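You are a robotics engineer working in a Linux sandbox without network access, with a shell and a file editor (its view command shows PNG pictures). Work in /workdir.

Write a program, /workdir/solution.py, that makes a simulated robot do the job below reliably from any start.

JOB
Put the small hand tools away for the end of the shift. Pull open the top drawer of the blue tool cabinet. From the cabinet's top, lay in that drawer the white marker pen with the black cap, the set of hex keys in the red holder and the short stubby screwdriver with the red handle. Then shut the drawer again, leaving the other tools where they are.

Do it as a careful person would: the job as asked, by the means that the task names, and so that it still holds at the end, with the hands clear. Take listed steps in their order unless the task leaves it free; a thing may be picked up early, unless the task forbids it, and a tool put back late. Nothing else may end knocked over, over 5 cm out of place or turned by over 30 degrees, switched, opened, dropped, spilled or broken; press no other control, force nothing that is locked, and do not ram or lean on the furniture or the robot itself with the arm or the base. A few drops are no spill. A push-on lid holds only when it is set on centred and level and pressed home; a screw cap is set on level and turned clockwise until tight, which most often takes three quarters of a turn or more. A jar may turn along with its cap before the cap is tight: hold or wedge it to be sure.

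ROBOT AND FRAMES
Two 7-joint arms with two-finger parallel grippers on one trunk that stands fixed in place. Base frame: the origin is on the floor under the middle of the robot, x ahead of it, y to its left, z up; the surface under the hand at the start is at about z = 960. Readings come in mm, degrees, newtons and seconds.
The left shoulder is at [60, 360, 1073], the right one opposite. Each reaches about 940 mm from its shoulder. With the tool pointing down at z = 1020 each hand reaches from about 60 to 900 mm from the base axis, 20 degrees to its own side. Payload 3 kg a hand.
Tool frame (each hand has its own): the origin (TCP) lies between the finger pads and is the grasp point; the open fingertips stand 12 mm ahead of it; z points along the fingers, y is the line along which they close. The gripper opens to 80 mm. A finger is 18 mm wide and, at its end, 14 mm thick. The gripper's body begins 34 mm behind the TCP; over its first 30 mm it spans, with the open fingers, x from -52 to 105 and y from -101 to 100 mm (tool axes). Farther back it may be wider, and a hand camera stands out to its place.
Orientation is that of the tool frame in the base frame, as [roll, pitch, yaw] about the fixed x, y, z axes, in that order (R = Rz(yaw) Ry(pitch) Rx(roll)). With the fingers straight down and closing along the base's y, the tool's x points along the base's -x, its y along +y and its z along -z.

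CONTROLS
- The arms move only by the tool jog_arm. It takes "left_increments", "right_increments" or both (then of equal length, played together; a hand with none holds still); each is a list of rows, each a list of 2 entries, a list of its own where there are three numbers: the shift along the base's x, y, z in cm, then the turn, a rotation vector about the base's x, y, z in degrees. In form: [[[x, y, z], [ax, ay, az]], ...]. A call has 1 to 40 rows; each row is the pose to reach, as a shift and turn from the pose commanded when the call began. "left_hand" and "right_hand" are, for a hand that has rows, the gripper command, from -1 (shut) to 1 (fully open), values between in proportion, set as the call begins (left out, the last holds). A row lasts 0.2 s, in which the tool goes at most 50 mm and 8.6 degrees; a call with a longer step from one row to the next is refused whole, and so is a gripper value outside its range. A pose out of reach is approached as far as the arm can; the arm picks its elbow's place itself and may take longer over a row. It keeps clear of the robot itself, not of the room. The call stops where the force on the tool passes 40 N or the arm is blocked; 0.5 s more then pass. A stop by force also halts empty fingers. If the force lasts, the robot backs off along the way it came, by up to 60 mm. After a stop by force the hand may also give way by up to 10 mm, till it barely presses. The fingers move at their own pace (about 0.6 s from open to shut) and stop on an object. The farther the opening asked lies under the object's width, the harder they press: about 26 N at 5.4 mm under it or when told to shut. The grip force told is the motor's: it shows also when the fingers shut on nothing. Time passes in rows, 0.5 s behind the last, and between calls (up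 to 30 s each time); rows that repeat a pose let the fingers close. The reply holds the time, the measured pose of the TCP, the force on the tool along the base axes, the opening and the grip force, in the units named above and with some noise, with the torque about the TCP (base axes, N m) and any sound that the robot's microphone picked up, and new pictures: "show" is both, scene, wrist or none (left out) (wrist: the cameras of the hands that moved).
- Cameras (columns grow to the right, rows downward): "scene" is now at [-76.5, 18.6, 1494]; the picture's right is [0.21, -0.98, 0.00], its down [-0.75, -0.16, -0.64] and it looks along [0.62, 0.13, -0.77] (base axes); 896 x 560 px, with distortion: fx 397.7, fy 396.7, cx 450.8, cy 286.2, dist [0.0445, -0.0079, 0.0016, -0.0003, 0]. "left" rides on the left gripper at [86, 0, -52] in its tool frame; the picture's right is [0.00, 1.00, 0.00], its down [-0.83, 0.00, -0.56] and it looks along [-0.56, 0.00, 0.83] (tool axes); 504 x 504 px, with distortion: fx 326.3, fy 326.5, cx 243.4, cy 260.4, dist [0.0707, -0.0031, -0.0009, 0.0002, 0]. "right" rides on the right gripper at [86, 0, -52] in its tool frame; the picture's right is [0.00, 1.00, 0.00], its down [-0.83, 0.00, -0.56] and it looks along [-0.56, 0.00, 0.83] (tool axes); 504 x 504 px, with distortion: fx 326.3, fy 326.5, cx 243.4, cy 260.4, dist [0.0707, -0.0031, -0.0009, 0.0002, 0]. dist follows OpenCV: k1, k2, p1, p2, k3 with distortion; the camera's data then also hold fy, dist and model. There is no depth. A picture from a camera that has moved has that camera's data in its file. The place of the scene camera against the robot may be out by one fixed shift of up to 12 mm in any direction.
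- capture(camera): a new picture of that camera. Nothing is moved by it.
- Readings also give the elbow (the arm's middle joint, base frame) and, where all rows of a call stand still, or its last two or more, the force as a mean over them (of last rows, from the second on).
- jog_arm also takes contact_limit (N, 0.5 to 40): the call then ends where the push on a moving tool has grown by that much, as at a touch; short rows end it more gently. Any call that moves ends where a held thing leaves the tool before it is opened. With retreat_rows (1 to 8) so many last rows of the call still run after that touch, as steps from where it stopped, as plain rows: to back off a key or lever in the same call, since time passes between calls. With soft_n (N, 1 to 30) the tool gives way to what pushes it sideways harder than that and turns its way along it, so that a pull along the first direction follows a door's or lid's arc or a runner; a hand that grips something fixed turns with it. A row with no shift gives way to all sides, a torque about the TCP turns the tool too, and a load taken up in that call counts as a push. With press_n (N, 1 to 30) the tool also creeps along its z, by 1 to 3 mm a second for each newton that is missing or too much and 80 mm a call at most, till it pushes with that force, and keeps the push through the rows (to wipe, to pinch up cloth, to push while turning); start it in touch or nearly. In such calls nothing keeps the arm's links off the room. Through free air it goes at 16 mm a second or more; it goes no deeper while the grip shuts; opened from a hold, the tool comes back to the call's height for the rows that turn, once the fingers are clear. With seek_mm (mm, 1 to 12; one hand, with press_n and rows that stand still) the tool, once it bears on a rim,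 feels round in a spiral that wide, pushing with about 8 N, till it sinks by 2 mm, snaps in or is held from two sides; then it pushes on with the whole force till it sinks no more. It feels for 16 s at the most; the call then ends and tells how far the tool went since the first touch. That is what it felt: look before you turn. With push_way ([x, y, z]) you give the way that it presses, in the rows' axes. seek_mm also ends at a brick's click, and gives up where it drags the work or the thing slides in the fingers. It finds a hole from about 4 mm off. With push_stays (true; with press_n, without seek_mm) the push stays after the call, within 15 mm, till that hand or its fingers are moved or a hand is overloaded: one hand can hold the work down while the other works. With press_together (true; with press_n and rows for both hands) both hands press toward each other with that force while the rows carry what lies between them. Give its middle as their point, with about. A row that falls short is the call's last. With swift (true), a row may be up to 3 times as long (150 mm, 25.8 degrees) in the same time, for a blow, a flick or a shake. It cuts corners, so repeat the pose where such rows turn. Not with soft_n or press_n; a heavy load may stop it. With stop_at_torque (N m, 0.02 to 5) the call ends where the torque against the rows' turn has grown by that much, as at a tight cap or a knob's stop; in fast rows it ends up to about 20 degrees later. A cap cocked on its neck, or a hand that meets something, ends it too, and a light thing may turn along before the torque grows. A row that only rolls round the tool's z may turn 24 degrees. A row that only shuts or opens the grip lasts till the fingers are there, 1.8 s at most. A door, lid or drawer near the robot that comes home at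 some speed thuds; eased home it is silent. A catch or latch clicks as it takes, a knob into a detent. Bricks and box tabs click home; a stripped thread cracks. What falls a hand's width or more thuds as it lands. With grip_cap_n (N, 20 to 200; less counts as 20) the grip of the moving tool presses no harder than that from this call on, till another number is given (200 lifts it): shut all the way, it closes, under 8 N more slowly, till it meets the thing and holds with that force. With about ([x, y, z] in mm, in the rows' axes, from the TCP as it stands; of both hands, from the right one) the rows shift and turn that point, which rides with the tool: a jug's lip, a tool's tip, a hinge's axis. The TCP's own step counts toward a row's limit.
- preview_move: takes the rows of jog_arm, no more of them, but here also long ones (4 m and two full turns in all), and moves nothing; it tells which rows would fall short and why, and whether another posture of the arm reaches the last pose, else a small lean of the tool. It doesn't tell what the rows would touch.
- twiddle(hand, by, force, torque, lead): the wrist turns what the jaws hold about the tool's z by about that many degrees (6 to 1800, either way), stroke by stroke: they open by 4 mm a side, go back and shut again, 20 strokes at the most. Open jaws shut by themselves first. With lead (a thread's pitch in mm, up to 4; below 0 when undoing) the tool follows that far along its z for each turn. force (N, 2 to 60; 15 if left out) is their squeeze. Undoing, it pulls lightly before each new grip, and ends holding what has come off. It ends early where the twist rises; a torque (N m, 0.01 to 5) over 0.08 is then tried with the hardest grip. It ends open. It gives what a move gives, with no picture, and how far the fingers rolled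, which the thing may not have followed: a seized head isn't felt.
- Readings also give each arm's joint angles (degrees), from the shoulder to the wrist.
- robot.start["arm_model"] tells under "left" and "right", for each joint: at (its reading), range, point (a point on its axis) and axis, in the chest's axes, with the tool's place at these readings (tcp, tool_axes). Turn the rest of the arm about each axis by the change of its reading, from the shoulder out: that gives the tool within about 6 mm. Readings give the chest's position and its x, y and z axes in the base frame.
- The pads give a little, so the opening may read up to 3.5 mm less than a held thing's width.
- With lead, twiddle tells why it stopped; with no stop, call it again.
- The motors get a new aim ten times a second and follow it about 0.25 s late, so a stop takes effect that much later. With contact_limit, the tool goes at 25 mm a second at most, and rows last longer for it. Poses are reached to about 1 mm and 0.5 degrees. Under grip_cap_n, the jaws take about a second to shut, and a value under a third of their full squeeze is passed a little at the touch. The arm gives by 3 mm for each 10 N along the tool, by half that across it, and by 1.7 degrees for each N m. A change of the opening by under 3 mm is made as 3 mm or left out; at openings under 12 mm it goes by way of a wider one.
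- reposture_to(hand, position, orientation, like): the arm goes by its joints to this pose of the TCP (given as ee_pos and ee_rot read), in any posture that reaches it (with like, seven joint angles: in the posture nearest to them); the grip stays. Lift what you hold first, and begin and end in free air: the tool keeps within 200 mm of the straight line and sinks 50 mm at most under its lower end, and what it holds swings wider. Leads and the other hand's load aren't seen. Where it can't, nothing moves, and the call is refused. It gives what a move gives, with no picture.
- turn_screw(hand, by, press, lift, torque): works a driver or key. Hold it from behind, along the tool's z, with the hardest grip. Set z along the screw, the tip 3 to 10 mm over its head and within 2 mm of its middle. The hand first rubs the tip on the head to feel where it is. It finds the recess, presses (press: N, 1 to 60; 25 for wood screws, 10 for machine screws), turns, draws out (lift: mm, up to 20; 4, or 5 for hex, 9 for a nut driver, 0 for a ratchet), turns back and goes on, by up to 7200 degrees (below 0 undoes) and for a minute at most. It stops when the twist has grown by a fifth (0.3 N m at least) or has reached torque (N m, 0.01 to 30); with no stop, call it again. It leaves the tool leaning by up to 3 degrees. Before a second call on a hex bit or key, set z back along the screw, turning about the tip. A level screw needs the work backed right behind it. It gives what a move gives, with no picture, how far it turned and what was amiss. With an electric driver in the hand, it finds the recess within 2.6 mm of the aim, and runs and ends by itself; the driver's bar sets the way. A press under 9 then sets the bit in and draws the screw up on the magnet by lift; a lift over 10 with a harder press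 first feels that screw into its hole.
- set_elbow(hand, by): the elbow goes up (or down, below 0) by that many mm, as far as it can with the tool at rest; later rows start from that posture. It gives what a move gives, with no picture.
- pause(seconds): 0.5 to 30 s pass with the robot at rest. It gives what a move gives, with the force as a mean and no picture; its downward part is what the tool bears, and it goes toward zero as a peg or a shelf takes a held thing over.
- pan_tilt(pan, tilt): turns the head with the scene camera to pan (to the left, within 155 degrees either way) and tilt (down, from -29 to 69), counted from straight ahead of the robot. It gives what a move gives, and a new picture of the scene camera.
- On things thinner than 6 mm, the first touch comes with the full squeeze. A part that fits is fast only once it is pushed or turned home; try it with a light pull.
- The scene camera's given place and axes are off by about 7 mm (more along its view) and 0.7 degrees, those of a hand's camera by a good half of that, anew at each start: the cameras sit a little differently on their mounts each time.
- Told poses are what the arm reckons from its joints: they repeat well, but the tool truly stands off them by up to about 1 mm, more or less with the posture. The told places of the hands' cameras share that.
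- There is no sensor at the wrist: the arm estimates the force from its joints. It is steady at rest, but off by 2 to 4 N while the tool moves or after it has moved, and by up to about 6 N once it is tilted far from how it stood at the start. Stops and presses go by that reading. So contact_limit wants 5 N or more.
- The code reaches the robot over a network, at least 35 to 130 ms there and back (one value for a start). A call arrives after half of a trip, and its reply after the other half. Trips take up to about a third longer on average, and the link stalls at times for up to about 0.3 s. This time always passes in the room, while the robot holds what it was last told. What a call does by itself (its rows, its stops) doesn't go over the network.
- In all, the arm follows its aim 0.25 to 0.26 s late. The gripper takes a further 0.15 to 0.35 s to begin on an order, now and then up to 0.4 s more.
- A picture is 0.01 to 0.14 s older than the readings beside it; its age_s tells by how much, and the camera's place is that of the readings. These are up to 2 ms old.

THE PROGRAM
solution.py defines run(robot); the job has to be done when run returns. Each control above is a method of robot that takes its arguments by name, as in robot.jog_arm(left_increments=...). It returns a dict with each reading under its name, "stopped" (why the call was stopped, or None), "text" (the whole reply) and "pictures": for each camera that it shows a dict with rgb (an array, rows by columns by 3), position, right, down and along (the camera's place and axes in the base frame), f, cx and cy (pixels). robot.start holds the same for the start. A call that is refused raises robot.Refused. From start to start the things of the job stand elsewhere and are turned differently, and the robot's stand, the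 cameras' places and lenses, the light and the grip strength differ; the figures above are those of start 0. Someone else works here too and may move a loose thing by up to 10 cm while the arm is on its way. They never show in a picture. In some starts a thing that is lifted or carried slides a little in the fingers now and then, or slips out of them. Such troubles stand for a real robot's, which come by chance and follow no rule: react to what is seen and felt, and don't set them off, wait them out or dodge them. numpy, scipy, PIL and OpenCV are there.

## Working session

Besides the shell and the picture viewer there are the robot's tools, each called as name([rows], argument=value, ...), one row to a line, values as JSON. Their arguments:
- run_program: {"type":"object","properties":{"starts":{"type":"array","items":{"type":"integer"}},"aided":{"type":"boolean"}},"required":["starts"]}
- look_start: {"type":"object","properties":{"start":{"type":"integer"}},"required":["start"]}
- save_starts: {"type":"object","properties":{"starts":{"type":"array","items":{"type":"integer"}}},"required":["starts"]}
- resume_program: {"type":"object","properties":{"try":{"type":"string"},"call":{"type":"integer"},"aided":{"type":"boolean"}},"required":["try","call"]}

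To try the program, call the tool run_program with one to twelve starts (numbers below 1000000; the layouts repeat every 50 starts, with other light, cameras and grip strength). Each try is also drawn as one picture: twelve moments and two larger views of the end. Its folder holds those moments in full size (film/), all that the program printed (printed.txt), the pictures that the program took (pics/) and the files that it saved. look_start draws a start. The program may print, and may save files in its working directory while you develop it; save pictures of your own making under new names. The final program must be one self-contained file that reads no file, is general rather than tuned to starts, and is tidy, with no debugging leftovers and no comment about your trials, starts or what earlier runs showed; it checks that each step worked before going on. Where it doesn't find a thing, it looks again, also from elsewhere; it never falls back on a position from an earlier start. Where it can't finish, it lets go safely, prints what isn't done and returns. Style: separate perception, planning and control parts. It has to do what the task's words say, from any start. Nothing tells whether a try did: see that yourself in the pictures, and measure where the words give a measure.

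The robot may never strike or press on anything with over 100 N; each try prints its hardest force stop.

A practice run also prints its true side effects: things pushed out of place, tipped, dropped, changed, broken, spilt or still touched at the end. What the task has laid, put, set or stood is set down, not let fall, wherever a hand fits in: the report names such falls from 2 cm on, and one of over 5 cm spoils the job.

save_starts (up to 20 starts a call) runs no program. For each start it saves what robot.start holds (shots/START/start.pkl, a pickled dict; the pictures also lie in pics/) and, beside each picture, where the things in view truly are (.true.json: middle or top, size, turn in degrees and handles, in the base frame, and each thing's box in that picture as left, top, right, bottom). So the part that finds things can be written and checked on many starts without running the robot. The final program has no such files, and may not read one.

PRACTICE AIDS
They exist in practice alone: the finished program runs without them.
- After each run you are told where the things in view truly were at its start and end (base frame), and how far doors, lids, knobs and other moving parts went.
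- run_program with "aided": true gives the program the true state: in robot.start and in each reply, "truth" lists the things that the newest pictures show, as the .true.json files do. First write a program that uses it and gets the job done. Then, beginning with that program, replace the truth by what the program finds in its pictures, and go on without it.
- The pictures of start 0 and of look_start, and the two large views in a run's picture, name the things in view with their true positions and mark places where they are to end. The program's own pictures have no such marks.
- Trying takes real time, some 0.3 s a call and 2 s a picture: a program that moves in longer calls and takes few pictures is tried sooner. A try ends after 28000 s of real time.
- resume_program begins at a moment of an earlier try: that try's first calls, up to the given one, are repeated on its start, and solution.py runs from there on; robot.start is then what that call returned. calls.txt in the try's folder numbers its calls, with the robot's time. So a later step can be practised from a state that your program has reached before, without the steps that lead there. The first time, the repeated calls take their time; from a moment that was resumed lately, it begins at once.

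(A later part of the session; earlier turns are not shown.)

```bash
cd /workdir && cat src/p2.py src/p3.py
```

```text
# ======================================================================================
# Planning
# ======================================================================================

LONGEST_REACH = 708.0  # from the shoulder to the wrist's centre
SHORTEST_REACH = 300.0
TWIST_RANGE = (-105.0, 195.0)  # of the right hand against its arm's plane; the left is mirrored
TRAVEL_Z = MAT_Z + 72  # the hand and its load pass above this, clear of the tallest tool
MARGIN_COSTS = {8: 0.0, 5: 0.8, 3: 2.0, 2: 3.5}  # sideways clearance of the fingers
LAYING_MARGIN_COSTS = {42: 0.0, 32: 0.4, 22: 0.9, 14: 1.8, 8: 3.2}  # and of a tool in the drawer
HAND_MARGIN = 8


def hand_frame(yaw, pitch=0.0, roll=0.0):
    """Fingers down and the camera behind, for a heading; pitch lifts the camera."""
    return turn(Z, yaw) @ turn(X, roll) @ turn(Y, pitch) @ TOOL_DOWN


def angle_between(one, other):
    return np.degrees(np.arccos(np.clip((np.sum(one * other) - 1) / 2, -1, 1)))


def lean_and_heading(orientation):
    """A hand's orientation as a heading with the fingers down, then a lean (rotation vector)."""
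    axis = np.cross(-Z, orientation[:, 2])
    angle = np.degrees(np.arctan2(np.linalg.norm(axis), -orientation[2, 2]))
    lean = axis / (np.linalg.norm(axis) + 1e-9) * angle
    upright = turn(lean, -1) @ orientation
    return lean, np.degrees(np.arctan2(-upright[1, 0], -upright[0, 0]))


class Reach:
    """Which poses one arm can take, by the distance of its wrist and the twist of its hand."""

    def __init__(self, side, shoulder):
        self.side = side
        self.shoulder = np.asarray(shoulder, float)
        self.sign = 1 if side == "right" else -1

    def stretch(self, position, orientation):
        fingers = orientation[:, 2]
        offset = position - WRIST_BEHIND * fingers - self.shoulder
        along = offset @ fingers
        across = np.linalg.norm(offset - np.multiply.outer(along, fingers), axis=-1)
        return np.hypot(along, across - WRIST_ASIDE)

    def heading(self, position, orientation):
        """The hand's heading, wound the way the last joint has to take, and its twist."""
        wrist = position - WRIST_BEHIND * orientation[:, 2] - self.shoulder
        plane = np.degrees(np.arctan2(wrist[1], wrist[0]))
        middle = np.mean(TWIST_RANGE)
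        twist = wrapped(self.sign * (lean_and_heading(orientation)[1] - plane) - middle) + middle
        return plane + self.sign * twist, twist

    def posture(self, position, orientation):
        """Rough joint angles for a pose with the elbow on top."""
        heading, twist = self.heading(position, orientation)
        return [self.sign * heading - twist, 0, 0, 110, 0, 75, -twist]

    def cost(self, positions, orientation):
        """What speaks against going to each of some neighbouring positions from above."""
        _, twist = self.heading(positions[0], orientation)
        if not TWIST_RANGE[0] < twist < TWIST_RANGE[1]:
            return np.full(len(positions), np.inf)
        longest = self.stretch(above(positions, orientation), orientation)
        shortest = self.stretch(positions, orientation)
        cost = (0.06 * np.maximum(longest - LONGEST_REACH + 25, 0) + 0.002 * longest
                + 0.01 * np.maximum(SHORTEST_REACH + 80 - shortest, 0) + 0.003 * abs(twist)
                + 0.04 * max(abs(twist - np.mean(TWIST_RANGE)) - 130, 0))
        return np.where((longest > LONGEST_REACH) | (shortest < SHORTEST_REACH), np.inf, cost)

    def pulled_in(self, position, orientation):
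        """The position, moved level towards the shoulder until it is within easy reach."""
        position = np.array(position, float)
        inward = (self.shoulder - position) * [1, 1, 0]
        for share in np.linspace(0, 0.5, 101):
            if self.stretch(position + share * inward, orientation) < LONGEST_REACH - 10:
                break
        return position + share * inward

    def path(self, start, end, step):
        """Poses from one pose to another on a straight line, eased at both ends."""
        leans = [lean_and_heading(orientation)[0] for _, orientation in (start, end)]
        headings = [self.heading(*pose)[0] for pose in (start, end)]
        swing = abs(headings[1] - headings[0]) + np.linalg.norm(leans[1] - leans[0])
        return [(start[0] + share * (end[0] - start[0]),
                 turn(leans[0] + share * (leans[1] - leans[0]), 1)
                 @ hand_frame(headings[0] + share * (headings[1] - headings[0])))
                for share in eased(max(np.linalg.norm(end[0] - start[0]) / step, swing / 7.5))]


def eased(steps):
    """Shares of a way, none longer than 1 / steps, the first and last ones shorter."""
    speeds = np.r_[0.3, 0.7, np.ones(int(np.ceil(max(steps - 2, 0)))), 0.7, 0.3]
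    return np.cumsum(speeds) / speeds.sum()


def above(position, orientation, load=None):
    """The point over a position at which the open hand and its load are at travel height."""
    parts = [HAND_CORNERS] + ([] if load is None else [load])
    lowest = (np.vstack(parts) @ orientation[2]).min()
    return position * [1, 1, 0] + (TRAVEL_Z - lowest) * Z


class Terrain:
    """A height map round a spot, one cell to the millimetre."""
    RADIUS = 300

    def __init__(self, scene, middle, without=None):
        self.corner = np.asarray(middle[:2]) - self.RADIUS
        cells = np.indices((2 * self.RADIUS, 2 * self.RADIUS)).transpose(1, 2, 0) + 0.5
        local = (cells + self.corner - scene.cabinet[:2]) @ turn(Z, scene.cabinet[2])[:2, :2]
        x, y = local[..., 0], np.abs(local[..., 1])
        on_top = (x > 0) & (x < TOP_DEPTH) & (y < TOP_HALF_WIDTH)
        on_mat = (x > RIM_WIDTH) & (x < TOP_DEPTH - RIM_WIDTH) & (y < TOP_HALF_WIDTH - RIM_WIDTH)
        in_drawer = (x < 0) & (x > PANEL_THICKNESS - scene.opening) & (y < DRAWER_HALF_WIDTH)
        self.heights = np.select([on_mat, on_top, in_drawer], [MAT_Z, RIM_Z, DRAWER_FLOOR_Z],
                                 DRAWER_EDGE_Z).astype(np.float32)
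        for name, thing in scene.things.items():
            if name != without:
                points = placed(thing.shape.solid, thing.pose, thing.support)
                np.maximum.at(self.heights, self.cells(points), points[:, 2] + 2)
        self.widened = {}

    def cells(self, points):
        cells = np.clip((points[..., :2] - self.corner).astype(np.intp), 0, 2 * self.RADIUS - 1)
        return cells[..., 0], cells[..., 1]

    def gaps(self, points, positions, margin):
        """For each position, how far points that are carried there stay above everything."""
        if margin not in self.widened:
            disc = cv2.getStructuringElement(cv2.MORPH_ELLIPSE, (2 * margin + 1, 2 * margin + 1))
            self.widened[margin] = cv2.dilate(self.heights, disc)
        there = positions[:, None] + points
        return there[..., 2] - self.widened[margin][self.cells(there)]

    def clearance(self, points, positions, margin):
        return self.gaps(points, positions, margin).min(axis=1)


@dataclass
class HandPose:
    side: str
    position: np.ndarray
    orientation: np.ndarray
    opening: float
    cost: float


def reluctance(side, orientation, present, failed):
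    """A cost for changing an earlier plan, and a higher one for repeating a failed one."""
    cost = 0.0
    if present is not None:
        cost += 1.5 if side != present.side else 0.012 * angle_between(orientation, present.orientation)
    for pose in failed:
        if pose.side == side:
            cost += 3 * max(1 - angle_between(orientation, pose.orientation) / 30, 0)
    return cost


def plan_grasp(scene, name, reaches, present=None, failed=(), loose=False):
    """The best pose to lower an open hand to, straight down, to grip a tool; or None.

    A loose grasp only has to bring the fingertips down on both sides of the tool.
    """
    thing = scene.things[name]
    hold = thing.shape.hold
    everything, others = Terrain(scene, thing.pose), Terrain(scene, thing.pose, without=name)
    axis = turn(Z, thing.pose[2])[:, 0]
    depths = hold.loose_bites if loose else hold.bites
    choices = list(itertools.product(hold.places, depths))
    spots = placed([[place, 0, hold.height] for place, _ in choices], thing.pose, thing.support)
    bites = np.array([bite for _, bite in choices])
    grip_costs = np.array([hold.places[place] + 0.6 * depths.index(bite) ** 2 for place, bite in choices])

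    attitudes = [(0.04 * abs(pitch - 14) + 0.09 * abs(roll) + 0.12 * abs(skew), way, skew, pitch, roll)
                 for way in (0, 180) for skew in (0, -12, 12, -24, 24, -36, 36)
                 for pitch in range(-28, 43, 7)
                 for roll in range(-hold.most_roll, hold.most_roll + 1, hold.most_roll // 4)]
    best = None
    for attitude_cost, way, skew, pitch, roll in sorted(attitudes):
        bound = np.inf if best is None else best.cost
        if attitude_cost >= bound:
            break
        orientation = hand_frame(thing.pose[2] + way + skew, pitch, roll)
        forward = np.cross(axis, orientation[:, 1])
        forward *= np.sign(forward @ orientation[:, 2]) / np.linalg.norm(forward)
        positions = spots - np.outer(np.abs(forward @ orientation) @ PAD_CORNER - bites, forward)
        side_costs = np.array([reach.cost(positions, orientation)
                               + reluctance(reach.side, orientation, present, failed)
                               for reach in reaches])
        costs = attitude_cost + grip_costs + side_costs.min(axis=0)
        open_to = np.nonzero(costs < bound)[0]
        if len(open_to):
            shut = both_fingers(FINGER_SKIN, hold.width) @ orientation.T
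            open_to = open_to[others.clearance(shut, positions[open_to], 1) > 0.3]
        if len(open_to):
            hand = HAND_SKIN @ orientation.T
            open_to = open_to[everything.clearance(hand, positions[open_to], HAND_MARGIN) > 4]
        if not len(open_to):
            continue
        for gap in (14, 19, 10, 7, 4.5, 3):
            opening = min(hold.width + 2 * gap, OPEN_WIDTH)
            fingers = both_fingers(FINGER_SKIN, opening) @ orientation.T
            for margin, margin_cost in MARGIN_COSTS.items():
                fits = open_to[everything.clearance(fingers, positions[open_to], margin) > 0.3]
                if len(fits):
                    pick = fits[costs[fits].argmin()]
                    if best is None or costs[pick] + margin_cost < best.cost:
                        best = HandPose(reaches[side_costs[:, pick].argmin()].side, positions[pick],
                                        orientation, opening, costs[pick] + margin_cost)
    return best


def plan_shift(scene, name, reaches, to_beat, present=None, failed=()):
    """A loose grasp and a push across the mat after which a grasp costs less; or None."""
    loose = plan_grasp(scene, name, reaches, present, failed, loose=True)
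    if loose is None:
        return None
    thing = scene.things[name]
    others = Terrain(scene, thing.pose, without=name)
    fingers = both_fingers(FINGER_SKIN, thing.shape.hold.width + 14) @ loose.orientation.T
    hand = HAND_SKIN @ loose.orientation.T
    across = loose.orientation[:, 1] * [1, 1, 0]
    best = None
    for way in (across, -across):
        for distance in (10, 20, 35, 60):
            shifts = np.outer(spaced(0, distance, 4), way / np.linalg.norm(way))
            overlaps = (others.gaps(thing.outline() + Z, shifts, 1) < 0).sum(axis=1)
            if ((np.diff(overlaps) > 0).any()
                    or others.clearance(fingers, loose.position + shifts[2:], 1).min() < 0
                    or others.clearance(hand, loose.position + shifts, HAND_MARGIN).min() < 2):
                break
            moved = replace(thing, pose=thing.pose + shifts[-1])
            grasp = plan_grasp(replace(scene, things={**scene.things, name: moved}), name, reaches)
            if grasp and grasp.cost + 0.02 * distance < to_beat:
                best, to_beat = (loose, shifts[-1]), grasp.cost + 0.02 * distance
    return best


@dataclass
class Load:
    """A gripped tool in the hand's frame; shutting has squared it up between the pads."""
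    shape: Shape
    origin: np.ndarray
    axes: np.ndarray
    sureness: float

    @classmethod
    def gripped(cls, thing, position, orientation):
        hold = thing.shape.hold
        along = turn(Z, thing.pose[2])[:, 0] @ orientation
        middle = (placed([[0, 0, hold.height]], thing.pose, thing.support)[0] - position) @ orientation
        squared = along * [1, 0, 1] / np.hypot(along[0], along[2])
        held_at = -middle @ along
        up = np.cross(squared, Y) * -np.sign(squared[0])
        origin = (middle + held_at * along) * [1, 0, 1] - held_at * squared - hold.height * up
        return cls(thing.shape, origin, np.array([squared, np.cross(up, squared), up]).T, thing.sureness)

    def outline(self):
        return np.vstack([self.shape.outline, self.shape.outline * [1, 1, 0]]) @ self.axes.T + self.origin

    @property
    def level_pitch(self):
        """The pitch of the hand at which the tool is level."""
        return np.degrees(np.arctan2(self.axes[0, 2], -self.axes[2, 2]))

    def lying(self, position, orientation, support):
        """Where the tool lies after it is set down with the hand in that pose."""
        along = orientation @ self.axes[:, 0]
        middle = position + orientation @ (self.origin + self.shape.hold.height * self.axes[:, 2])
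        pose = np.array([*middle[:2], np.degrees(np.arctan2(along[1], along[0]))])
        return Sighting(self.shape, pose, support, match=0.6, sureness=self.sureness)


def plan_laying(scene, load, reach, failed=()):
    """The best pose at which a gripped tool lies on a free part of the drawer's floor; or None."""
    middle = placed([[-scene.opening / 2, 0, 0]], scene.cabinet)[0]
    terrain = Terrain(scene, middle)
    opening = min(load.shape.hold.width + 16, OPEN_WIDTH)
    slots = grid(np.arange(70 - scene.opening, -60, 6), np.arange(-170, 171, 17), [0])
    best = None
    for pitch, way in itertools.product(load.level_pitch + np.array([0, -7, 7, -14, 14, -21, 21]), (0, 180)):
        orientation = hand_frame(scene.cabinet[2] + way, pitch)
        height = DRAWER_FLOOR_Z - (load.origin - load.axes[:, 0] * (load.origin @ load.axes[:, 0])) @ orientation[2]
        positions = placed(slots, scene.cabinet, height)
        costs = (0.15 * abs(pitch - load.level_pitch) + way / 90 + 0.004 * np.abs(slots[:, 1])
                 + np.concatenate([reach.cost(position[None], orientation) for position in positions]))
        for pose in failed:
            costs += 4 * (np.abs(positions[:, 1] - pose.position[1]) < 45)
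        flat = load.outline() @ orientation.T * [1, 1, 0] + (DRAWER_FLOOR_Z + 1 - height) * Z
        lower = np.vstack([flat[::3], both_fingers(FINGER_SKIN, opening) @ orientation.T + 8 * Z])
        hand = HAND_SKIN @ orientation.T
        for margin, margin_cost in LAYING_MARGIN_COSTS.items():
            open_to = np.nonzero(costs + margin_cost < (np.inf if best is None else best.cost))[0]
            if len(open_to):
                open_to = open_to[terrain.clearance(lower, positions[open_to], margin) > 0]
            if len(open_to):
                open_to = open_to[terrain.clearance(hand, positions[open_to], min(margin, 14)) > 4]
            if len(open_to):
                pick = open_to[costs[open_to].argmin()]
                best = HandPose(reach.side, positions[pick], orientation, opening, costs[pick] + margin_cost)
    return best


# ======================================================================================
# Control
# ======================================================================================

ROWS_PER_CALL = 22
FREE_STEP = 40.0  # per row
CARRY_STEP = 24.0
TOUCH_STEP = 5.0
GENTLE_STEP = 2.0
FREE_Z = MAT_Z + 200  # here the hand may swing about while the arm changes its posture
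MOST_SWING = 70.0  # of the elbow, before the arm runs short of room


class Trouble(Exception):
    """A step could not be done."""


class Body:
    """The robot and its latest readings."""

    def __init__(self, robot):
        self.robot = robot
        self.readings = dict(robot.start)

    def call(self, control, **arguments):
        try:
            reply = getattr(self.robot, control)(**arguments)
        except self.robot.Refused as refusal:
            raise Trouble(f"the robot refused {control} ({refusal})") from refusal
        self.readings.update(reply)
        return reply

    def head_view(self, pan, tilt):
        return View(self.call("pan_tilt", pan=pan, tilt=tilt)["pictures"]["scene"])


class Arm:
    """One arm with its gripper and camera. Poses are absolute, in the base frame."""

    def __init__(self, body, side):
        self.body, self.side = body, side
        start = body.readings
        shoulder = np.array(start["arm_model"][side]["point"][0]) @ start["chest axes"]
        self.reach = Reach(side, shoulder + start["chest position"])
        self.aim = self.pose
        self.camera_offsets = []

    def reading(self, name):
        return self.body.readings[f"{self.side}_{name}"]

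    @property
    def pose(self):
        return (np.array(self.reading("ee_pos")),
                Rotation.from_euler("xyz", self.reading("ee_rot"), degrees=True).as_matrix())

    @property
    def width(self):
        return self.reading("grip_width")

    def is_at(self, position, orientation):
        actual, turned = self.pose
        return np.linalg.norm(actual - position) < 3.5 and angle_between(turned, orientation) < 3

    def follow(self, poses, opening=None, **options):
        """Go through poses, one to a row. True if the hand got to the last one."""
        poses = poses + poses[-1:]
        if opening is not None:
            options[f"{self.side}_hand"] = float(np.clip(2 * opening / OPEN_WIDTH - 1, -1, 1))
        for first in range(0, len(poses), ROWS_PER_CALL):
            part = poses[first:first + ROWS_PER_CALL]
            options[f"{self.side}_increments"] = [
                [((position - self.aim[0]) / 10).tolist(),
                 Rotation.from_matrix(orientation @ self.aim[1].T).as_rotvec(degrees=True).tolist()]
                for position, orientation in part]
            stopped = self.body.call("jog_arm", **options)["stopped"]
            if stopped or not self.is_at(*part[-1]):
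                self.aim = self.pose
                return False
            self.aim = part[-1]
        return True

    def slide(self, position, step=FREE_STEP, **options):
        """Go straight to a position without turning."""
        start, orientation = self.aim
        way = np.asarray(position) - start
        return self.follow([(start + share * way, orientation)
                            for share in eased(np.linalg.norm(way) / step)], **options)

    def rise(self, load=None):
        """Go straight up to travel height."""
        top = above(*self.aim, load)
        return top[2] < self.aim[0][2] + 1 or self.slide(top, FREE_STEP if load is None else CARRY_STEP)

    def travel(self, position, orientation, load=None, opening=None):
        """Go to a pose at or over travel height, never sinking below that on the way."""
        for _ in range(2):
            self.rise(load)
            if self.aim[0][2] < above(*self.aim, load)[2] - 8:
                return False
            if self.swing > MOST_SWING:
                self.straighten()
            poses = self.reach.path(self.aim, (position, orientation),
                                    FREE_STEP if load is None else CARRY_STEP)
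            if self.follow([(np.maximum(point, above(point, turned, load)), turned)
                            for point, turned in poses], opening):
                return True
            if self.swing <= MOST_SWING:
                break
        return False

    @property
    def swing(self):
        """How far the elbow has swung aside."""
        return abs(self.reading("joint angles")[2])

    def straighten(self):
        """Go up into free air and bring the elbow back on top, if that can be done."""
        position, orientation = self.aim
        high = np.r_[position[:2], max(position[2], FREE_Z)]
        if self.slide(high, CARRY_STEP):
            with contextlib.suppress(Trouble):
                self.reposture(high, orientation)

    def set_opening(self, opening):
        """Move the fingers and wait until they stand still."""
        for _ in range(4):
            before = self.width
            self.follow([self.aim] * 3, opening)
            if abs(self.width - opening) < 1 or abs(self.width - before) < 0.5:
                break

    def reposture(self, position, orientation, joints=None):
        """Go to a pose by the joints, with the elbow on top or nearest to given joint angles."""
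        joints = joints or self.reach.posture(position, orientation)
        angles = Rotation.from_matrix(orientation).as_euler("xyz", degrees=True)
        self.body.call("reposture_to", hand=self.side, position=position.tolist(),
                       orientation=angles.tolist(), like=[float(joint) for joint in joints])
        arrived = self.is_at(position, orientation)
        self.aim = (position, orientation) if arrived else self.pose
        return arrived

    def view(self):
        """A picture from the hand, its camera's place corrected and the fingers left out."""
        picture = self.body.call("capture", camera=self.side)["pictures"][self.side]
        position, orientation = self.pose
        if len(self.camera_offsets) < 5 and self.width > OPEN_WIDTH - 2:
            offset = camera_offset(View(picture), position, orientation, self.width)
            if offset is not None:
                self.camera_offsets.append(offset)
        offset = np.median(self.camera_offsets, axis=0) if self.camera_offsets else np.zeros(3)
        view = View(picture, orientation @ offset)
        view.cover_fingers(position, orientation, self.width)
        return view
```

```bash
cd /workdir && cat src/p4.py src/dev.py; cat u10.py; cat build.sh
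```

```text
# ======================================================================================
# The job
# ======================================================================================

HEAD_ANGLES = ((8, 52), (-10, 45), (25, 45), (0, 62))
STANDPOINTS = ((230, 264, 1240), (330, 200, 1180), (120, 200, 1200))  # depth, aside, height
AWKWARD = 5.0  # a grasp that costs more is worth making room for
PULL_SLANT = 10.0  # of the level hand against the drawer's runners
PULL_POSTURE = (45, -8, 30, 139, -112, 64, 48)
PULL_LINE, PUSH_LINE = 140.0, 20.0  # base y at which the right arm has room to work the drawer
PUSH_PITCH = -20.0


@dataclass
class Carry:
    """A tool in a hand, and where it was taken from."""
    name: str
    arm: Arm
    load: Load
    grasp: HandPose
    source: Sighting


class Job:
    def __init__(self, robot):
        self.body = Body(robot)
        self.arms = {side: Arm(self.body, side) for side in ("left", "right")}
        self.reaches = [arm.reach for arm in self.arms.values()]
        self.scene = None
        self.carry = None
        self.failures = []  # grasps that did not work, each with the pose of its tool then
        self.drawer_is_shut = True
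        self.troubles = {}

    # Looking

    def park(self, arm):
        position = arm.reach.shoulder + [360, -200 * arm.reach.sign, 170]
        if not (arm.is_at(position, TOOL_DOWN) or arm.travel(position, TOOL_DOWN, opening=OPEN_WIDTH)):
            raise Trouble(f"the {arm.side} arm could not be moved aside")

    def use(self, side):
        """The arm on that side, with the other one out of its way."""
        self.park(self.arms["left" if side == "right" else "right"])
        return self.arms[side]

    def survey_views(self, depth, aside, height):
        """A picture of the top from each side."""
        views = []
        for arm in self.arms.values():
            orientation = hand_frame(self.scene.cabinet[2] + 90 * arm.reach.sign)
            position = self.scene.point(depth, -aside * arm.reach.sign, height)
            arm.travel(arm.reach.pulled_in(position, orientation), orientation, opening=OPEN_WIDTH)
            views.append(arm.view())
        return views

    def locate_cabinet(self):
        for attempt, angles in enumerate(HEAD_ANGLES):
            if attempt:
                for arm in self.arms.values():
                    self.park(arm)
            guess = find_cabinet(self.body.head_view(*angles))
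            if guess is not None:
                self.scene = Scene(guess)
                views = self.survey_views(*STANDPOINTS[0])
                cabinet = refine_cabinet(views, guess)
                if cabinet is not None:
                    self.scene.cabinet = cabinet
                    self.scene.survey(views)
                    return
        raise Trouble("the blue cabinet was not found")

    def look_into_drawer(self, side, aside=0.0):
        """Note what lies in the drawer. True if it is seen to be open."""
        arm = self.use(side)
        arm.travel(self.scene.point(45 - self.scene.opening, aside, FREE_Z + 10),
                   hand_frame(self.scene.cabinet[2]), opening=OPEN_WIDTH)
        if arm.swing > MOST_SWING / 2:
            arm.straighten()
        view = arm.view()
        opening = drawer_opening(view, self.scene.cabinet)
        if opening is not None:
            self.scene.opening = opening
        if self.scene.opening > 70:
            self.scene.update(self.scene.drawer_finder(view))
        return opening is not None

    def look_down(self, arm, into_drawer):
        view = arm.view()
        if into_drawer:
            self.scene.update(self.scene.drawer_finder(view))
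        else:
            self.scene.cabinet = nudge_cabinet(view, self.scene.cabinet)
            self.scene.update(self.scene.top_finder(view))

    def seek(self, name):
        """Look for a thing in the drawer and on the top, from one place after another."""
        for standpoint, aside in zip(STANDPOINTS, (0, -90, 90)):
            if name not in self.scene.things:
                self.look_into_drawer("right", aside)
            if name not in self.scene.things:
                self.park(self.arms["right"])
                self.scene.survey(self.survey_views(*standpoint))
        if name not in self.scene.things:
            raise Trouble("it was not found")

    # The drawer

    def pull_point(self, ahead, height, line=PULL_LINE):
        """A point that far past the pull's lip, into the cabinet."""
        aside = np.clip(line - self.scene.cabinet[1], -200, 200)
        return self.scene.point(ahead - PULL_DEPTH - self.scene.opening, aside, height)

    def open_drawer(self):
        """Pinch the pull from above and below, and draw the drawer out as far as there is room."""
        arm = self.use("right")
        down = hand_frame(self.scene.cabinet[2])
        level = turn(Z, self.scene.cabinet[2] + PULL_SLANT - 90) @ turn(X, -90)
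        outward = -turn(Z, self.scene.cabinet[2])[:, 0]
        wanted = min(250.0, self.scene.cabinet[0] - PULL_DEPTH - 155)
        for depth in (5, 12, 0):
            if not (arm.travel(self.pull_point(-60, 1150), down, opening=56)
                    and arm.reposture(self.pull_point(-60, 1140), level, PULL_POSTURE)):
                raise Trouble("the hand could not be brought before the drawer")
            at_pull = (arm.slide(self.pull_point(-45, PULL_MIDDLE_Z))
                       and arm.slide(self.pull_point(depth, PULL_MIDDLE_Z), TOUCH_STEP, contact_limit=10))
            if at_pull:
                arm.set_opening(0)
            if at_pull and abs(arm.width - PULL_HEIGHT) < 5:
                self.drawer_is_shut = False
                start = arm.aim[0]
                arm.slide(start + 20 * outward, TOUCH_STEP)
                arm.slide(start + (wanted - self.scene.opening) * outward, 16)
                self.scene.opening += (arm.pose[0] - start) @ outward
            arm.set_opening(56)
            arm.slide(self.pull_point(-22, PULL_MIDDLE_Z), 10)
            if not (arm.slide(self.pull_point(-22, 1140))
                    and arm.reposture(self.pull_point(80, 1150), down)):
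                raise Trouble("the hand could not be taken away from the pull")
            if not (self.look_into_drawer("right") or self.look_into_drawer("right", -90)):
                self.scene.opening = 0.0
            if self.scene.opening > wanted - 25:
                return
        raise Trouble("the drawer did not come open")

    def shut_drawer(self):
        """Push the pull with shut fingertips until the drawer stands against its stop."""
        arm = self.use("right")
        orientation = hand_frame(self.scene.cabinet[2], PUSH_PITCH)
        tip = orientation @ [-9, 0, FINGERTIP]
        inward = turn(Z, self.scene.cabinet[2])[:, 0]
        for line in (PUSH_LINE, PUSH_LINE - 60, PUSH_LINE + 50):
            start = self.pull_point(-22, PULL_MIDDLE_Z, line) - tip
            home = self.pull_point(self.scene.opening, PULL_MIDDLE_Z, line) - tip
            if (arm.travel(above(start, orientation), orientation, opening=0)
                    and arm.slide(start + 40 * Z) and arm.slide(start, TOUCH_STEP, contact_limit=10)):
                arm.slide(home - 25 * inward, TOUCH_STEP, contact_limit=20)
                for force in (12, 22):
                    at_stop = not arm.slide(home + 20 * inward, GENTLE_STEP, contact_limit=force)
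                self.scene.opening = max((home - arm.pose[0]) @ inward, 0.0)
                self.drawer_is_shut = at_stop and self.scene.opening < 10
                arm.slide(arm.aim[0] - min(40, (arm.aim[0] - start) @ inward) * inward, 15)
            arm.rise()
            if self.drawer_is_shut:
                return
        raise Trouble("the drawer did not shut")

    # Taking a tool

    def plan(self, name, present=None):
        """A grasp, and None; or a loose grasp, and the way to push the tool first."""
        failed = [grasp for grasp, pose in self.failures
                  if np.linalg.norm(pose[:2] - self.scene.things[name].pose[:2]) < 10]
        grasp = plan_grasp(self.scene, name, self.reaches, present, failed)
        if grasp is None or grasp.cost > AWKWARD:
            to_beat = np.inf if grasp is None else grasp.cost - 2.5
            shift = plan_shift(self.scene, name, self.reaches, to_beat, present, failed)
            if shift:
                return shift
        return grasp, None

    def is_hemmed_in(self, name):
        """Whether a tool would be much easier to take once the other wanted ones are gone."""
        if name not in self.scene.things:
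            return False
        grasp, _ = self.plan(name)
        if grasp and grasp.cost < AWKWARD:
            return False
        alone = {other: thing for other, thing in self.scene.things.items()
                 if other == name or other not in WANTED}
        scene = replace(self.scene, things=alone)
        easier = (plan_grasp(scene, name, self.reaches, loose=loose) for loose in (False, True))
        return any(option and (grasp is None or option.cost < grasp.cost - 3) for option in easier)

    def hover(self, name):
        """Bring a hand over a tool and plan from there, until plan and picture agree."""
        present = None
        for _ in range(7):
            if name not in self.scene.things:
                self.seek(name)
                present = None
            thing = self.scene.things[name]
            grasp, push = self.plan(name, present)
            if grasp is None:
                raise Trouble("no hand can get at it")
            if (present and present.side == grasp.side
                    and np.linalg.norm(present.position - grasp.position) < 30
                    and angle_between(present.orientation, grasp.orientation) < 20):
                if thing.seen > 0.4:
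                    return grasp, push
                self.failures.append((grasp, thing.pose))
                del self.scene.things[name]
                continue
            arm, present = self.use(grasp.side), grasp
            if not arm.travel(above(grasp.position, grasp.orientation), grasp.orientation,
                              opening=OPEN_WIDTH):
                self.failures.append((grasp, thing.pose))
                present = None
            self.look_down(arm, thing.in_drawer)
        raise Trouble("it could not be sighted from above")

    def lies_between_fingers(self, arm, thing):
        """False if a last look shows that the tool is no longer where the hand has gone."""
        view = arm.view()
        finder = self.scene.drawer_finder(view) if thing.in_drawer else self.scene.top_finder(view)
        fit = finder.refine(thing.shape, thing.pose, (1.2, 0.6))
        return fit.seen < 0.25 or fit.match > 0.1

    def pick_up(self, name, look_again):
        """One try at taking a tool, or at making it easier to take. True if it is in the hand."""
        grasp, push = self.hover(name)
        arm, thing = self.arms[grasp.side], self.scene.things[name]
        width = thing.shape.hold.width
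        if arm.travel(above(grasp.position, grasp.orientation), grasp.orientation):
            arm.set_opening(grasp.opening)
            arm.slide(grasp.position, TOUCH_STEP, contact_limit=8)
        if (np.linalg.norm(arm.pose[0] - grasp.position) > 3
                or look_again and not self.lies_between_fingers(arm, thing)):
            self.failures.append((grasp, thing.pose))
        elif push is not None:
            arm.set_opening(width + 4)
            if not arm.slide(grasp.position + push, 3, contact_limit=10):
                self.failures.append((grasp, thing.pose))
            thing.pose = thing.pose + (arm.pose[0] - grasp.position) * [1, 1, 0]
            arm.set_opening(width + 12)
        elif self.lift(name, arm, grasp):
            return True
        else:
            self.failures.append((grasp, thing.pose))
            arm.set_opening(grasp.opening)
        arm.rise()
        arm.set_opening(OPEN_WIDTH)
        self.look_down(arm, thing.in_drawer)
        return False

    def lift(self, name, arm, grasp):
        """Shut the fingers on a tool and take it up. True if it has come along."""
        thing = self.scene.things[name]
        arm.set_opening(0)
        if not -8 < arm.width - thing.shape.hold.width < 22:
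            return False
        self.carry = Carry(name, arm, Load.gripped(thing, *arm.pose), grasp, thing)
        arm.slide(arm.aim[0] + 8 * Z, GENTLE_STEP)
        if self.still_held():
            arm.rise(self.carry.load.outline())
        if self.still_held():
            del self.scene.things[name]
        return self.still_held()

    def still_held(self):
        if self.carry and self.carry.arm.width < self.carry.load.shape.hold.width - 9:
            self.carry = None
        return self.carry is not None

    # Laying it down

    def lower(self, position):
        """Lower the load until it bears on something. Returns how far above position that is."""
        arm = self.carry.arm
        arm.slide(position + 60 * Z, CARRY_STEP / 2)
        if self.still_held():
            arm.slide(position + 12 * Z, TOUCH_STEP, contact_limit=8)
        for force in (6, 12):
            if self.still_held() and arm.pose[0][2] > position[2] + 4:
                arm.slide(position - 5 * Z, GENTLE_STEP, contact_limit=force)
        return arm.pose[0][2] - position[2]

    def release(self, thing, opening):
        arm = self.carry.arm
        self.scene.things[self.carry.name] = thing
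        self.carry = None
        arm.set_opening(opening)
        arm.slide(arm.aim[0] + 40 * Z, 10)

    def lay_down(self):
        """Carry the held tool to the drawer and set it on the floor. False if it is lost."""
        arm, load = self.carry.arm, self.carry.load
        outline, failed, heights = load.outline(), [], []
        for _ in range(4):
            spot = plan_laying(self.scene, load, arm.reach, failed)
            if spot is None:
                break
            over = above(spot.position, spot.orientation, outline)
            edge = over + (self.scene.opening / 2 + 40) * turn(Z, self.scene.cabinet[2])[:, 0]
            arrived = all(arm.travel(point, spot.orientation, outline) and self.still_held()
                          for point in ([over] if failed else [edge, over]))
            height = self.lower(spot.position) if arrived else np.inf
            if not self.still_held():
                return False
            # A tool that has slid down in the fingers meets the floor early, at every spot alike.
            if height < 12 or height < 40 and any(abs(height - other) < 4 for other in heights):
                self.release(load.lying(*arm.pose, DRAWER_FLOOR_Z), spot.opening)
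                return True
            failed.append(spot)
            heights.append(height)
        raise Trouble("it could not be laid in the drawer")

    def put_back(self):
        """Set a tool that is still in a hand down where it was taken from."""
        if self.still_held():
            arm, grasp = self.carry.arm, self.carry.grasp
            outline = self.carry.load.outline()
            arm.travel(above(grasp.position, grasp.orientation, outline), grasp.orientation, outline)
            if self.still_held():
                self.lower(np.r_[arm.aim[0][:2], grasp.position[2]])
            if self.still_held():
                self.release(self.carry.source, grasp.opening)
            arm.rise()

    # The whole

    def is_in_drawer(self, name):
        return bool(self.scene) and name in self.scene.things and self.scene.things[name].in_drawer

    def put_away(self, name):
        """Bring a tool into the drawer. One that slips from the hand is taken up and laid again."""
        for attempt in range(9):
            if self.pick_up(name, look_again=attempt < 4):
                side = self.carry.arm.side
                laid = self.lay_down()
                self.look_into_drawer(side)
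                self.seek(name)
                if laid and self.is_in_drawer(name):
                    return
        raise Trouble("it could not be brought to the drawer")

    def put_all_away(self):
        """The tools in their order, but one that is hemmed in waits for its neighbours."""
        for attempt in range(3):
            for name in WANTED:
                if self.is_in_drawer(name) or attempt == 0 and self.is_hemmed_in(name):
                    continue
                try:
                    self.put_away(name)
                except Trouble as trouble:
                    self.troubles[name] = trouble
                    self.put_back()

    def do(self):
        try:
            self.locate_cabinet()
            self.open_drawer()
            self.put_all_away()
            self.shut_drawer()
        except Trouble as trouble:
            self.troubles["job"] = trouble
        for arm in self.arms.values():
            with contextlib.suppress(Trouble):
                self.put_back()
                self.park(arm)

    def left_undone(self):
        undone = [f"the {name} is not in the drawer ({self.troubles.get(name, 'it was not reached')})"
                  for name in WANTED if not self.is_in_drawer(name)]
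        if not self.drawer_is_shut:
            undone.append("the drawer is not shut")
        if "job" in self.troubles:
            undone.append(str(self.troubles["job"]))
        return undone


def run(robot):
    job = Job(robot)
    job.do()
    undone = job.left_undone()
    print("Not done: " + "; ".join(undone) if undone else "The three tools are in the shut drawer.")


# ---- development harness
import time as _time, pickle as _pickle, traceback as _tb
_LOG = open('log.txt', 'w')
_T = {}
_N = [0]
def log(*a): print(*a, file=_LOG, flush=True)
def _r(v, n=0): return np.round(np.asarray(v, float), n).tolist() if n else np.round(np.asarray(v, float)).astype(int).tolist()
_call = Body.call
def call(self, control, **a):
    try: r = _call(self, control, **a)
    except Exception as e:
        log('REFUSED', control, e); raise
    _N[0] += 1
    for t in r.get('truth', None) or []: _T[t['name']] = t
    R = self.readings
    side = a.get('hand') or ('left' if 'left_increments' in a else 'right')
    if control in ('jog_arm', 'reposture_to'):
        extra = [l for l in r['text'].split('\n') if l and 'joints allow' not in l and not l.startswith(('left_', 'right_', 'clock', 'chest', 'head', 'truth'))]
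        log(f"  #{_N[0]} t{R['clock']} {side[0]} n{len(a.get(side + '_increments', []))} {_r(R[side + '_ee_pos'], 1)} {_r(R[side + '_ee_rot'])} F{_r(R[side + '_force'])} w{R[side + '_grip_width']} q{_r(R[side + '_joint angles'])}",
            'cl%s' % a['contact_limit'] if 'contact_limit' in a else '', 'STOP ' + str(r['stopped']) if r['stopped'] else '', ' / '.join(extra)[:200] if not r['stopped'] else '')
    else: log(f"  #{_N[0]} {control}", a.get('camera', ''))
    return r
Body.call = call
_view = Arm.view
def view(self):
    v = _view(self); v.meta = dict(picture=self.body.readings['pictures'][self.side], n=_N[0], side=self.side, pose=self.pose, width=self.width, position=v.position.copy())
    return v
Arm.view = view
_REC = []
def _seeing(kind):
    f0 = getattr(Scene, kind)
    def g(self, arg):
        views, support = (arg, MAT_Z) if kind == 'survey' else ([arg.view], arg.support)
        before = {n: (SHAPES[n].index(t.shape), t.pose.copy(), t.support, t.match) for n, t in self.things.items()}
        t0 = _time.time(); f0(self, arg); o = []
        for n in SHAPES:
            f = self.things.get(n)
            if f is None: o.append(n[:4] + ':-'); continue
            if f.support != support or f.seen < 0.05: continue
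            if n in _T:
                e = f.pose - [*_T[n]['centre'][:2], _T[n]['yaw']]; e[2] = wrapped(e[2]); o.append(f"{n[:4]} e{_r(e)} m{f.match:.2f}" + (f" s{f.seen:.1f}" if f.seen < 0.95 else "") + (f" u{f.sureness:.1f}" if f.shape.tip and f.sureness < 2.1 else ""))
            else: o.append(f"{n[:4]} {_r(f.pose)} m{f.match:.2f}" + (f" s{f.seen:.1f}" if f.seen < 0.95 else "") + (f" u{f.sureness:.1f}" if f.shape.tip and f.sureness < 2.1 else ""))
        log('SEE%d' % len(_REC), kind, 'top' if support == MAT_Z else 'drawer %.0f' % self.opening, ' | '.join(o), '%.1fs' % (_time.time() - t0), 'cab', _r(self.cabinet, 1))
        _REC.append(dict(kind=kind, views=[v.meta for v in views], cabinet=self.cabinet, opening=self.opening, support=support, before=before, truth=dict(_T)))
        _pickle.dump(_REC, open('rec.pkl', 'wb'))
    setattr(Scene, kind, g)
_seeing('survey'); _seeing('update')
_lb = Job.lies_between_fingers
def lies_between_fingers(self, arm, t):
    got = []
    def view(): got.append(Arm.view(arm)); return got[0]
    arm.view = view; ok = _lb(self, arm, t); del arm.view
    v = got[0]; name = [n for n in SHAPES if t.shape in SHAPES[n]][0]
    f = self.scene.drawer_finder(v) if t.in_drawer else self.scene.top_finder(v)
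    b = f.refine(t.shape, t.pose, (1.2, 0.6))
    e = _r(t.pose[:2] - _T[name]['centre'][:2]) if name in _T else None
    log('BOT%d' % len(_REC), name[:4], ok, f"m{b.match:.2f} s{b.seen:.2f} d{_r(b.pose - t.pose)} e{e}")
    _REC.append(dict(kind='bottom', name=name, views=[v.meta], cabinet=self.scene.cabinet, opening=self.scene.opening, support=t.support, before={n: (SHAPES[n].index(t.shape), t.pose.copy(), t.support, t.match) for n, t in self.scene.things.items()}, truth=dict(_T)))
    _pickle.dump(_REC, open('rec.pkl', 'wb'))
    return ok
Job.lies_between_fingers = lies_between_fingers
def _traced(cls, name, fmt=None):
    f = getattr(cls, name)
    def g(self, *a, **k):
        if fmt is None: log(name.upper(), *[x for x in a if isinstance(x, str)])
        r = f(self, *a, **k)
        if fmt: log(name.upper(), fmt(self, a, r))
        return r
    setattr(cls, name, g)
def _desc(self, a, r):
    g, push = r
    if g is None: return 'NONE'
    t = self.scene.things[a[0]]
    p, ro, y = Rotation.from_matrix(turn(Z, -t.pose[2]) @ g.orientation @ TOOL_DOWN.T).as_euler('yxz', degrees=True)
    return f"{g.side} c{g.cost:.1f} p{p:.0f} r{ro:.0f} k{(y + 90) % 180 - 90:.0f} gap{(g.opening - t.shape.hold.width) / 2:.0f} at{_r(g.position, 1)} push{None if push is None else _r(push)}"
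_traced(Job, 'plan', _desc)
_traced(Job, 'lower', lambda s, a, r: '%.1f' % r)
_traced(Arm, 'straighten', lambda s, a, r: _r(s.reading('joint angles')))
for _n in ('open_drawer', 'shut_drawer', 'put_away', 'lay_down', 'seek', 'put_back'): _traced(Job, _n)
def _cab(self, a, r):
    t = _T.get('top tool cabinet drawer')
    return f"{_r(self.scene.cabinet, 1)} true {t and [t['centre'][0] - 130, t['centre'][1]]} cams {[_r(x.camera_offsets, 1) for x in self.arms.values()]}"
_traced(Job, 'locate_cabinet', _cab)
_run = run
def run(robot):
    for t in robot.start.get('truth', None) or []: _T[t['name']] = t
    try: _run(robot)
    except Exception:
        log(_tb.format_exc()); raise
exec(open('rp.py').read())
run=int(sys.argv[1])
for s in sys.argv[2:]:
  out={'left':[],'right':[]}
  for i,r in enumerate(rec(run,int(s))):
    for m in r['views']:
        if m['width']<78: continue
        o=camera_offset(View(m['picture']),*m['pose'],m['width'])
        out[m['side']].append(f"{i}:{o}")
        used=(m['position']-m['picture']['position'])@m['pose'][1]
        out[m['side']+'u']=used
  for k in('left','right'): print(s,k,'used',out[k+'u'],' '.join(out[k][:8]).replace('  ',' '))
cd /workdir; cat src/p0.py src/p1.py src/p2.py src/p3.py src/p4.py > solution.py
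[ "$1" = final ] || cat src/dev.py >> solution.py
python -m py_compile solution.py
```

```bash
cd /workdir && cat rp.py && cat ed.py && cat sm.py && ls runs | tail -40
```

```text
import sys,pickle,time,glob
exec(open('/workdir/src/p0.py').read()+open('/workdir/src/p1.py').read())
np.set_printoptions(suppress=True,precision=1,linewidth=200)
def recs(run): return pickle.load(open(glob.glob(f'/workdir/runs/{int(run):03d}_*/rec.pkl')[0],'rb'))
def views_of(r,cal=True):
    vs=[]
    for m in r['views']:
        v=View(m['picture'],(m['position']-m['picture']['position'])*cal);v.cover_fingers(*m['pose'],m['width']);vs.append(v)
    return vs
def tpose(r,n): t=r['truth'][n];return np.array([*t['centre'][:2],t['yaw']],float)
def tcab(r): t=r['truth']['top tool cabinet drawer'];return np.array([t['centre'][0]-130+t.get('now',0),t['centre'][1],0.])
COL={RED:(0,0,255),BLUE:(255,0,0),WHITE:(255,255,255),WOOD:(0,160,255),KEYS:(0,255,255),PLAIN:(0,200,0)}
def overlay(v,things,k=1,box=None,gain=1.4):
    im=(255*(v.rgb[...,::-1]/255)**(1/gain)).astype(np.uint8);x0,y0,x1,y1=box or (0,0,*im.shape[1::-1])
    im=cv2.resize(im[y0:y1,x0:x1],None,fx=k,fy=k,interpolation=cv2.INTER_CUBIC)
    for t in things:
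        sight=turn(Z,-t.pose[2])@(v.position-placed([t.shape.anchor],t.pose,t.support)[0]);S=t.shape.samples
        for look in set(S[:,6]):
            q=S[(S[:,6]==look)&(S[:,3:6]@sight>0)]
            if not len(q):continue
            u,w,a=v.pixels(placed(q[:,:3],t.pose,t.support));m=np.zeros(im.shape[:2],np.uint8)
            rad=max(1,int(k*1.1*326/np.linalg.norm(sight)))
            for x,y in zip((u[a]-x0+.5)*k,(w[a]-y0+.5)*k):cv2.circle(m,(int(x),int(y)),rad,1,-1)
            m=cv2.erode(m,cv2.getStructuringElement(cv2.MORPH_ELLIPSE,(2*rad+1,2*rad+1)))
            cv2.drawContours(im,cv2.findContours(m,cv2.RETR_EXTERNAL,cv2.CHAIN_APPROX_NONE)[0],-1,COL[int(look)],1)
    return im
def top_finder(vs,cab): return Finder(vs,cab,MAT_Z,(RIM_WIDTH,TOP_DEPTH-RIM_WIDTH),TOP_HALF_WIDTH-RIM_WIDTH)
def rec(run,s): return pickle.load(open(f'/workdir/runs/{run:03d}_start{s}/rec.pkl','rb'))
TN={MARKER:MARKER,HEX_SET:HEX_SET,STUBBY:STUBBY}
def crop(v,name,pose,support,half=75,size=320,lines=False,gain=1.5,shape=None):
    S=shape or SHAPES[name][0]
    c=placed([[0,0,10]],pose,support);u,w,_=v.pixels(c);d=np.linalg.norm(c[0]-v.position);h=int(half*326/d)
    rgb=np.asarray(v.meta_rgb if hasattr(v,'meta_rgb') else v.rgb,np.float32)
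    im=(255*(rgb[...,::-1]/255)**(1/gain)).astype(np.uint8)
    k=size/(2*h);M=np.array([[k,0,size/2-k*u[0]],[0,k,size/2-k*w[0]]])
    im=cv2.warpAffine(im,M,(size,size),flags=cv2.INTER_CUBIC)
    if lines:
        pu,pw,_=v.pixels(placed(S.solid,pose,support));m=np.zeros((size,size),np.uint8)
        for x,y in zip(pu*k+M[0,2],pw*k+M[1,2]):cv2.circle(m,(int(x),int(y)),2,1,-1)
        cv2.drawContours(im,cv2.findContours(m,cv2.RETR_EXTERNAL,cv2.CHAIN_APPROX_NONE)[0],-1,(0,255,0),1)
    return im
def sheet(ims,cols,path='v/a.png'):
    while len(ims)%cols: ims.append(np.zeros_like(ims[0]))
    cv2.imwrite(path,np.vstack([np.hstack(ims[i:i+cols]) for i in range(0,len(ims),cols)]))
def label(im,t): cv2.putText(im,t,(3,14),cv2.FONT_HERSHEY_SIMPLEX,.45,(0,255,255),1);return im
def support_of(r,n): return DRAWER_FLOOR_Z if r['truth'][n]['centre'][2]<930 else MAT_Z
class F:
    def __init__(s,n): s.path=f'/workdir/src/{n}.py'; s.p=open(s.path).read()
    def sub(s,a,b):
        assert s.p.count(a)==1,(s.p.count(a),a)
        s.p=s.p.replace(a,b); return s
    def between(s,a,b,new):
        i=s.p.index(a);j=s.p.index(b,i);s.p=s.p[:i]+new+s.p[j:]; return s
    def save(s): open(s.path,'w').write(s.p)
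import sys,glob,re
# brief: plans, odd sightings, lowers, stops
for d in sorted(glob.glob(f'/workdir/runs/{int(sys.argv[1]):03d}_start'+(sys.argv[2] if len(sys.argv)>2 else '*'))):
    o=[];last=None
    for l in open(d+'/log.txt'):
        l=l.rstrip()
        if l.startswith('PUT_AWAY'): o.append('\n  '+l.split()[1][:4].upper())
        elif l.startswith('PLAN'):
            t=l.split(); last='NONE' if t[1]=='NONE' else t[1][0]+' '+' '.join(x for x in t[2:7] if x not in('r0','k0','k-0','r-0','gap14'))+('' if 'pushNone' in l else ' '+l[l.index('push'):])
            if last=='NONE': o.append('noplan')
        elif l.startswith('BOT'):
            t=l.split(); o.append(f"[{last}] {l.split()[0]} {'' if t[2]=='True' else 'GONE '}{t[3]} {l[l.rindex(' e')+1:].replace(' ','')}")
        elif l.startswith('LOWER'): o.append('low'+l.split()[1])
        elif l.startswith('STRAIGHTEN'): o.append('str')
        elif l.startswith('SEE') and not l.startswith('SEEK'):
            if 'survey' in l and not l.startswith('SEE0'): o.append('RESURVEY')
            for m in re.finditer(r'(\w+) +e\[(-?\d+), (-?\d+), (-?\d+)\] m([-\d.]+)([^|]*)',l):
                n,x,y,a,mm,rest=m.groups();a=abs(int(a))
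                if n not in('mark','stub'): a=min(a,180-a)
                if (max(abs(int(x)),abs(int(y)))>(6 if n in('mark','stub','hex') else 11) or a>12) and ' s0.' not in rest: o.append(f"{l.split()[0]}:{n}({x},{y},{a})m{mm}")
            if l.startswith('SEE0') and ':-' in l: o.append('MISSING '+' '.join(re.findall(r'(\w+) ?:-',l)))
        elif 'left the tool' in l: o.append('SLIP'+re.search(r'\[[^\]]*\]',l).group(0).replace(' ',''))
        elif 'out of reach' in l: o.append('SHORT'+l.split()[0])
        elif 'STOP' in l and 'changed by as much' not in l: o.append('STOP'+l.split()[0])
        elif 'TOUCH' in l: pass
        elif l.startswith(('REFUSED','Traceback')): o.append(l[:150])
    pr=open(d+'/printed.txt').read().strip()
    print(d.split('/')[-1],' '.join(o),'' if pr.startswith('The three') else '\n  >> '+pr)
002_start1
004_start0
005_start0
006_start0
007_start0
008_start5
009_start0
010_start0
011_start0
012_start0
013_start0
014_start0
015_start0
016_start0
017_start0
017_start1
017_start2
017_start3
018_start2
019_start12
019_start17
019_start2
019_start20
019_start31
019_start7
020_start12
020_start17
020_start20
020_start4
020_start5
020_start6
020_start7
020_start8
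```

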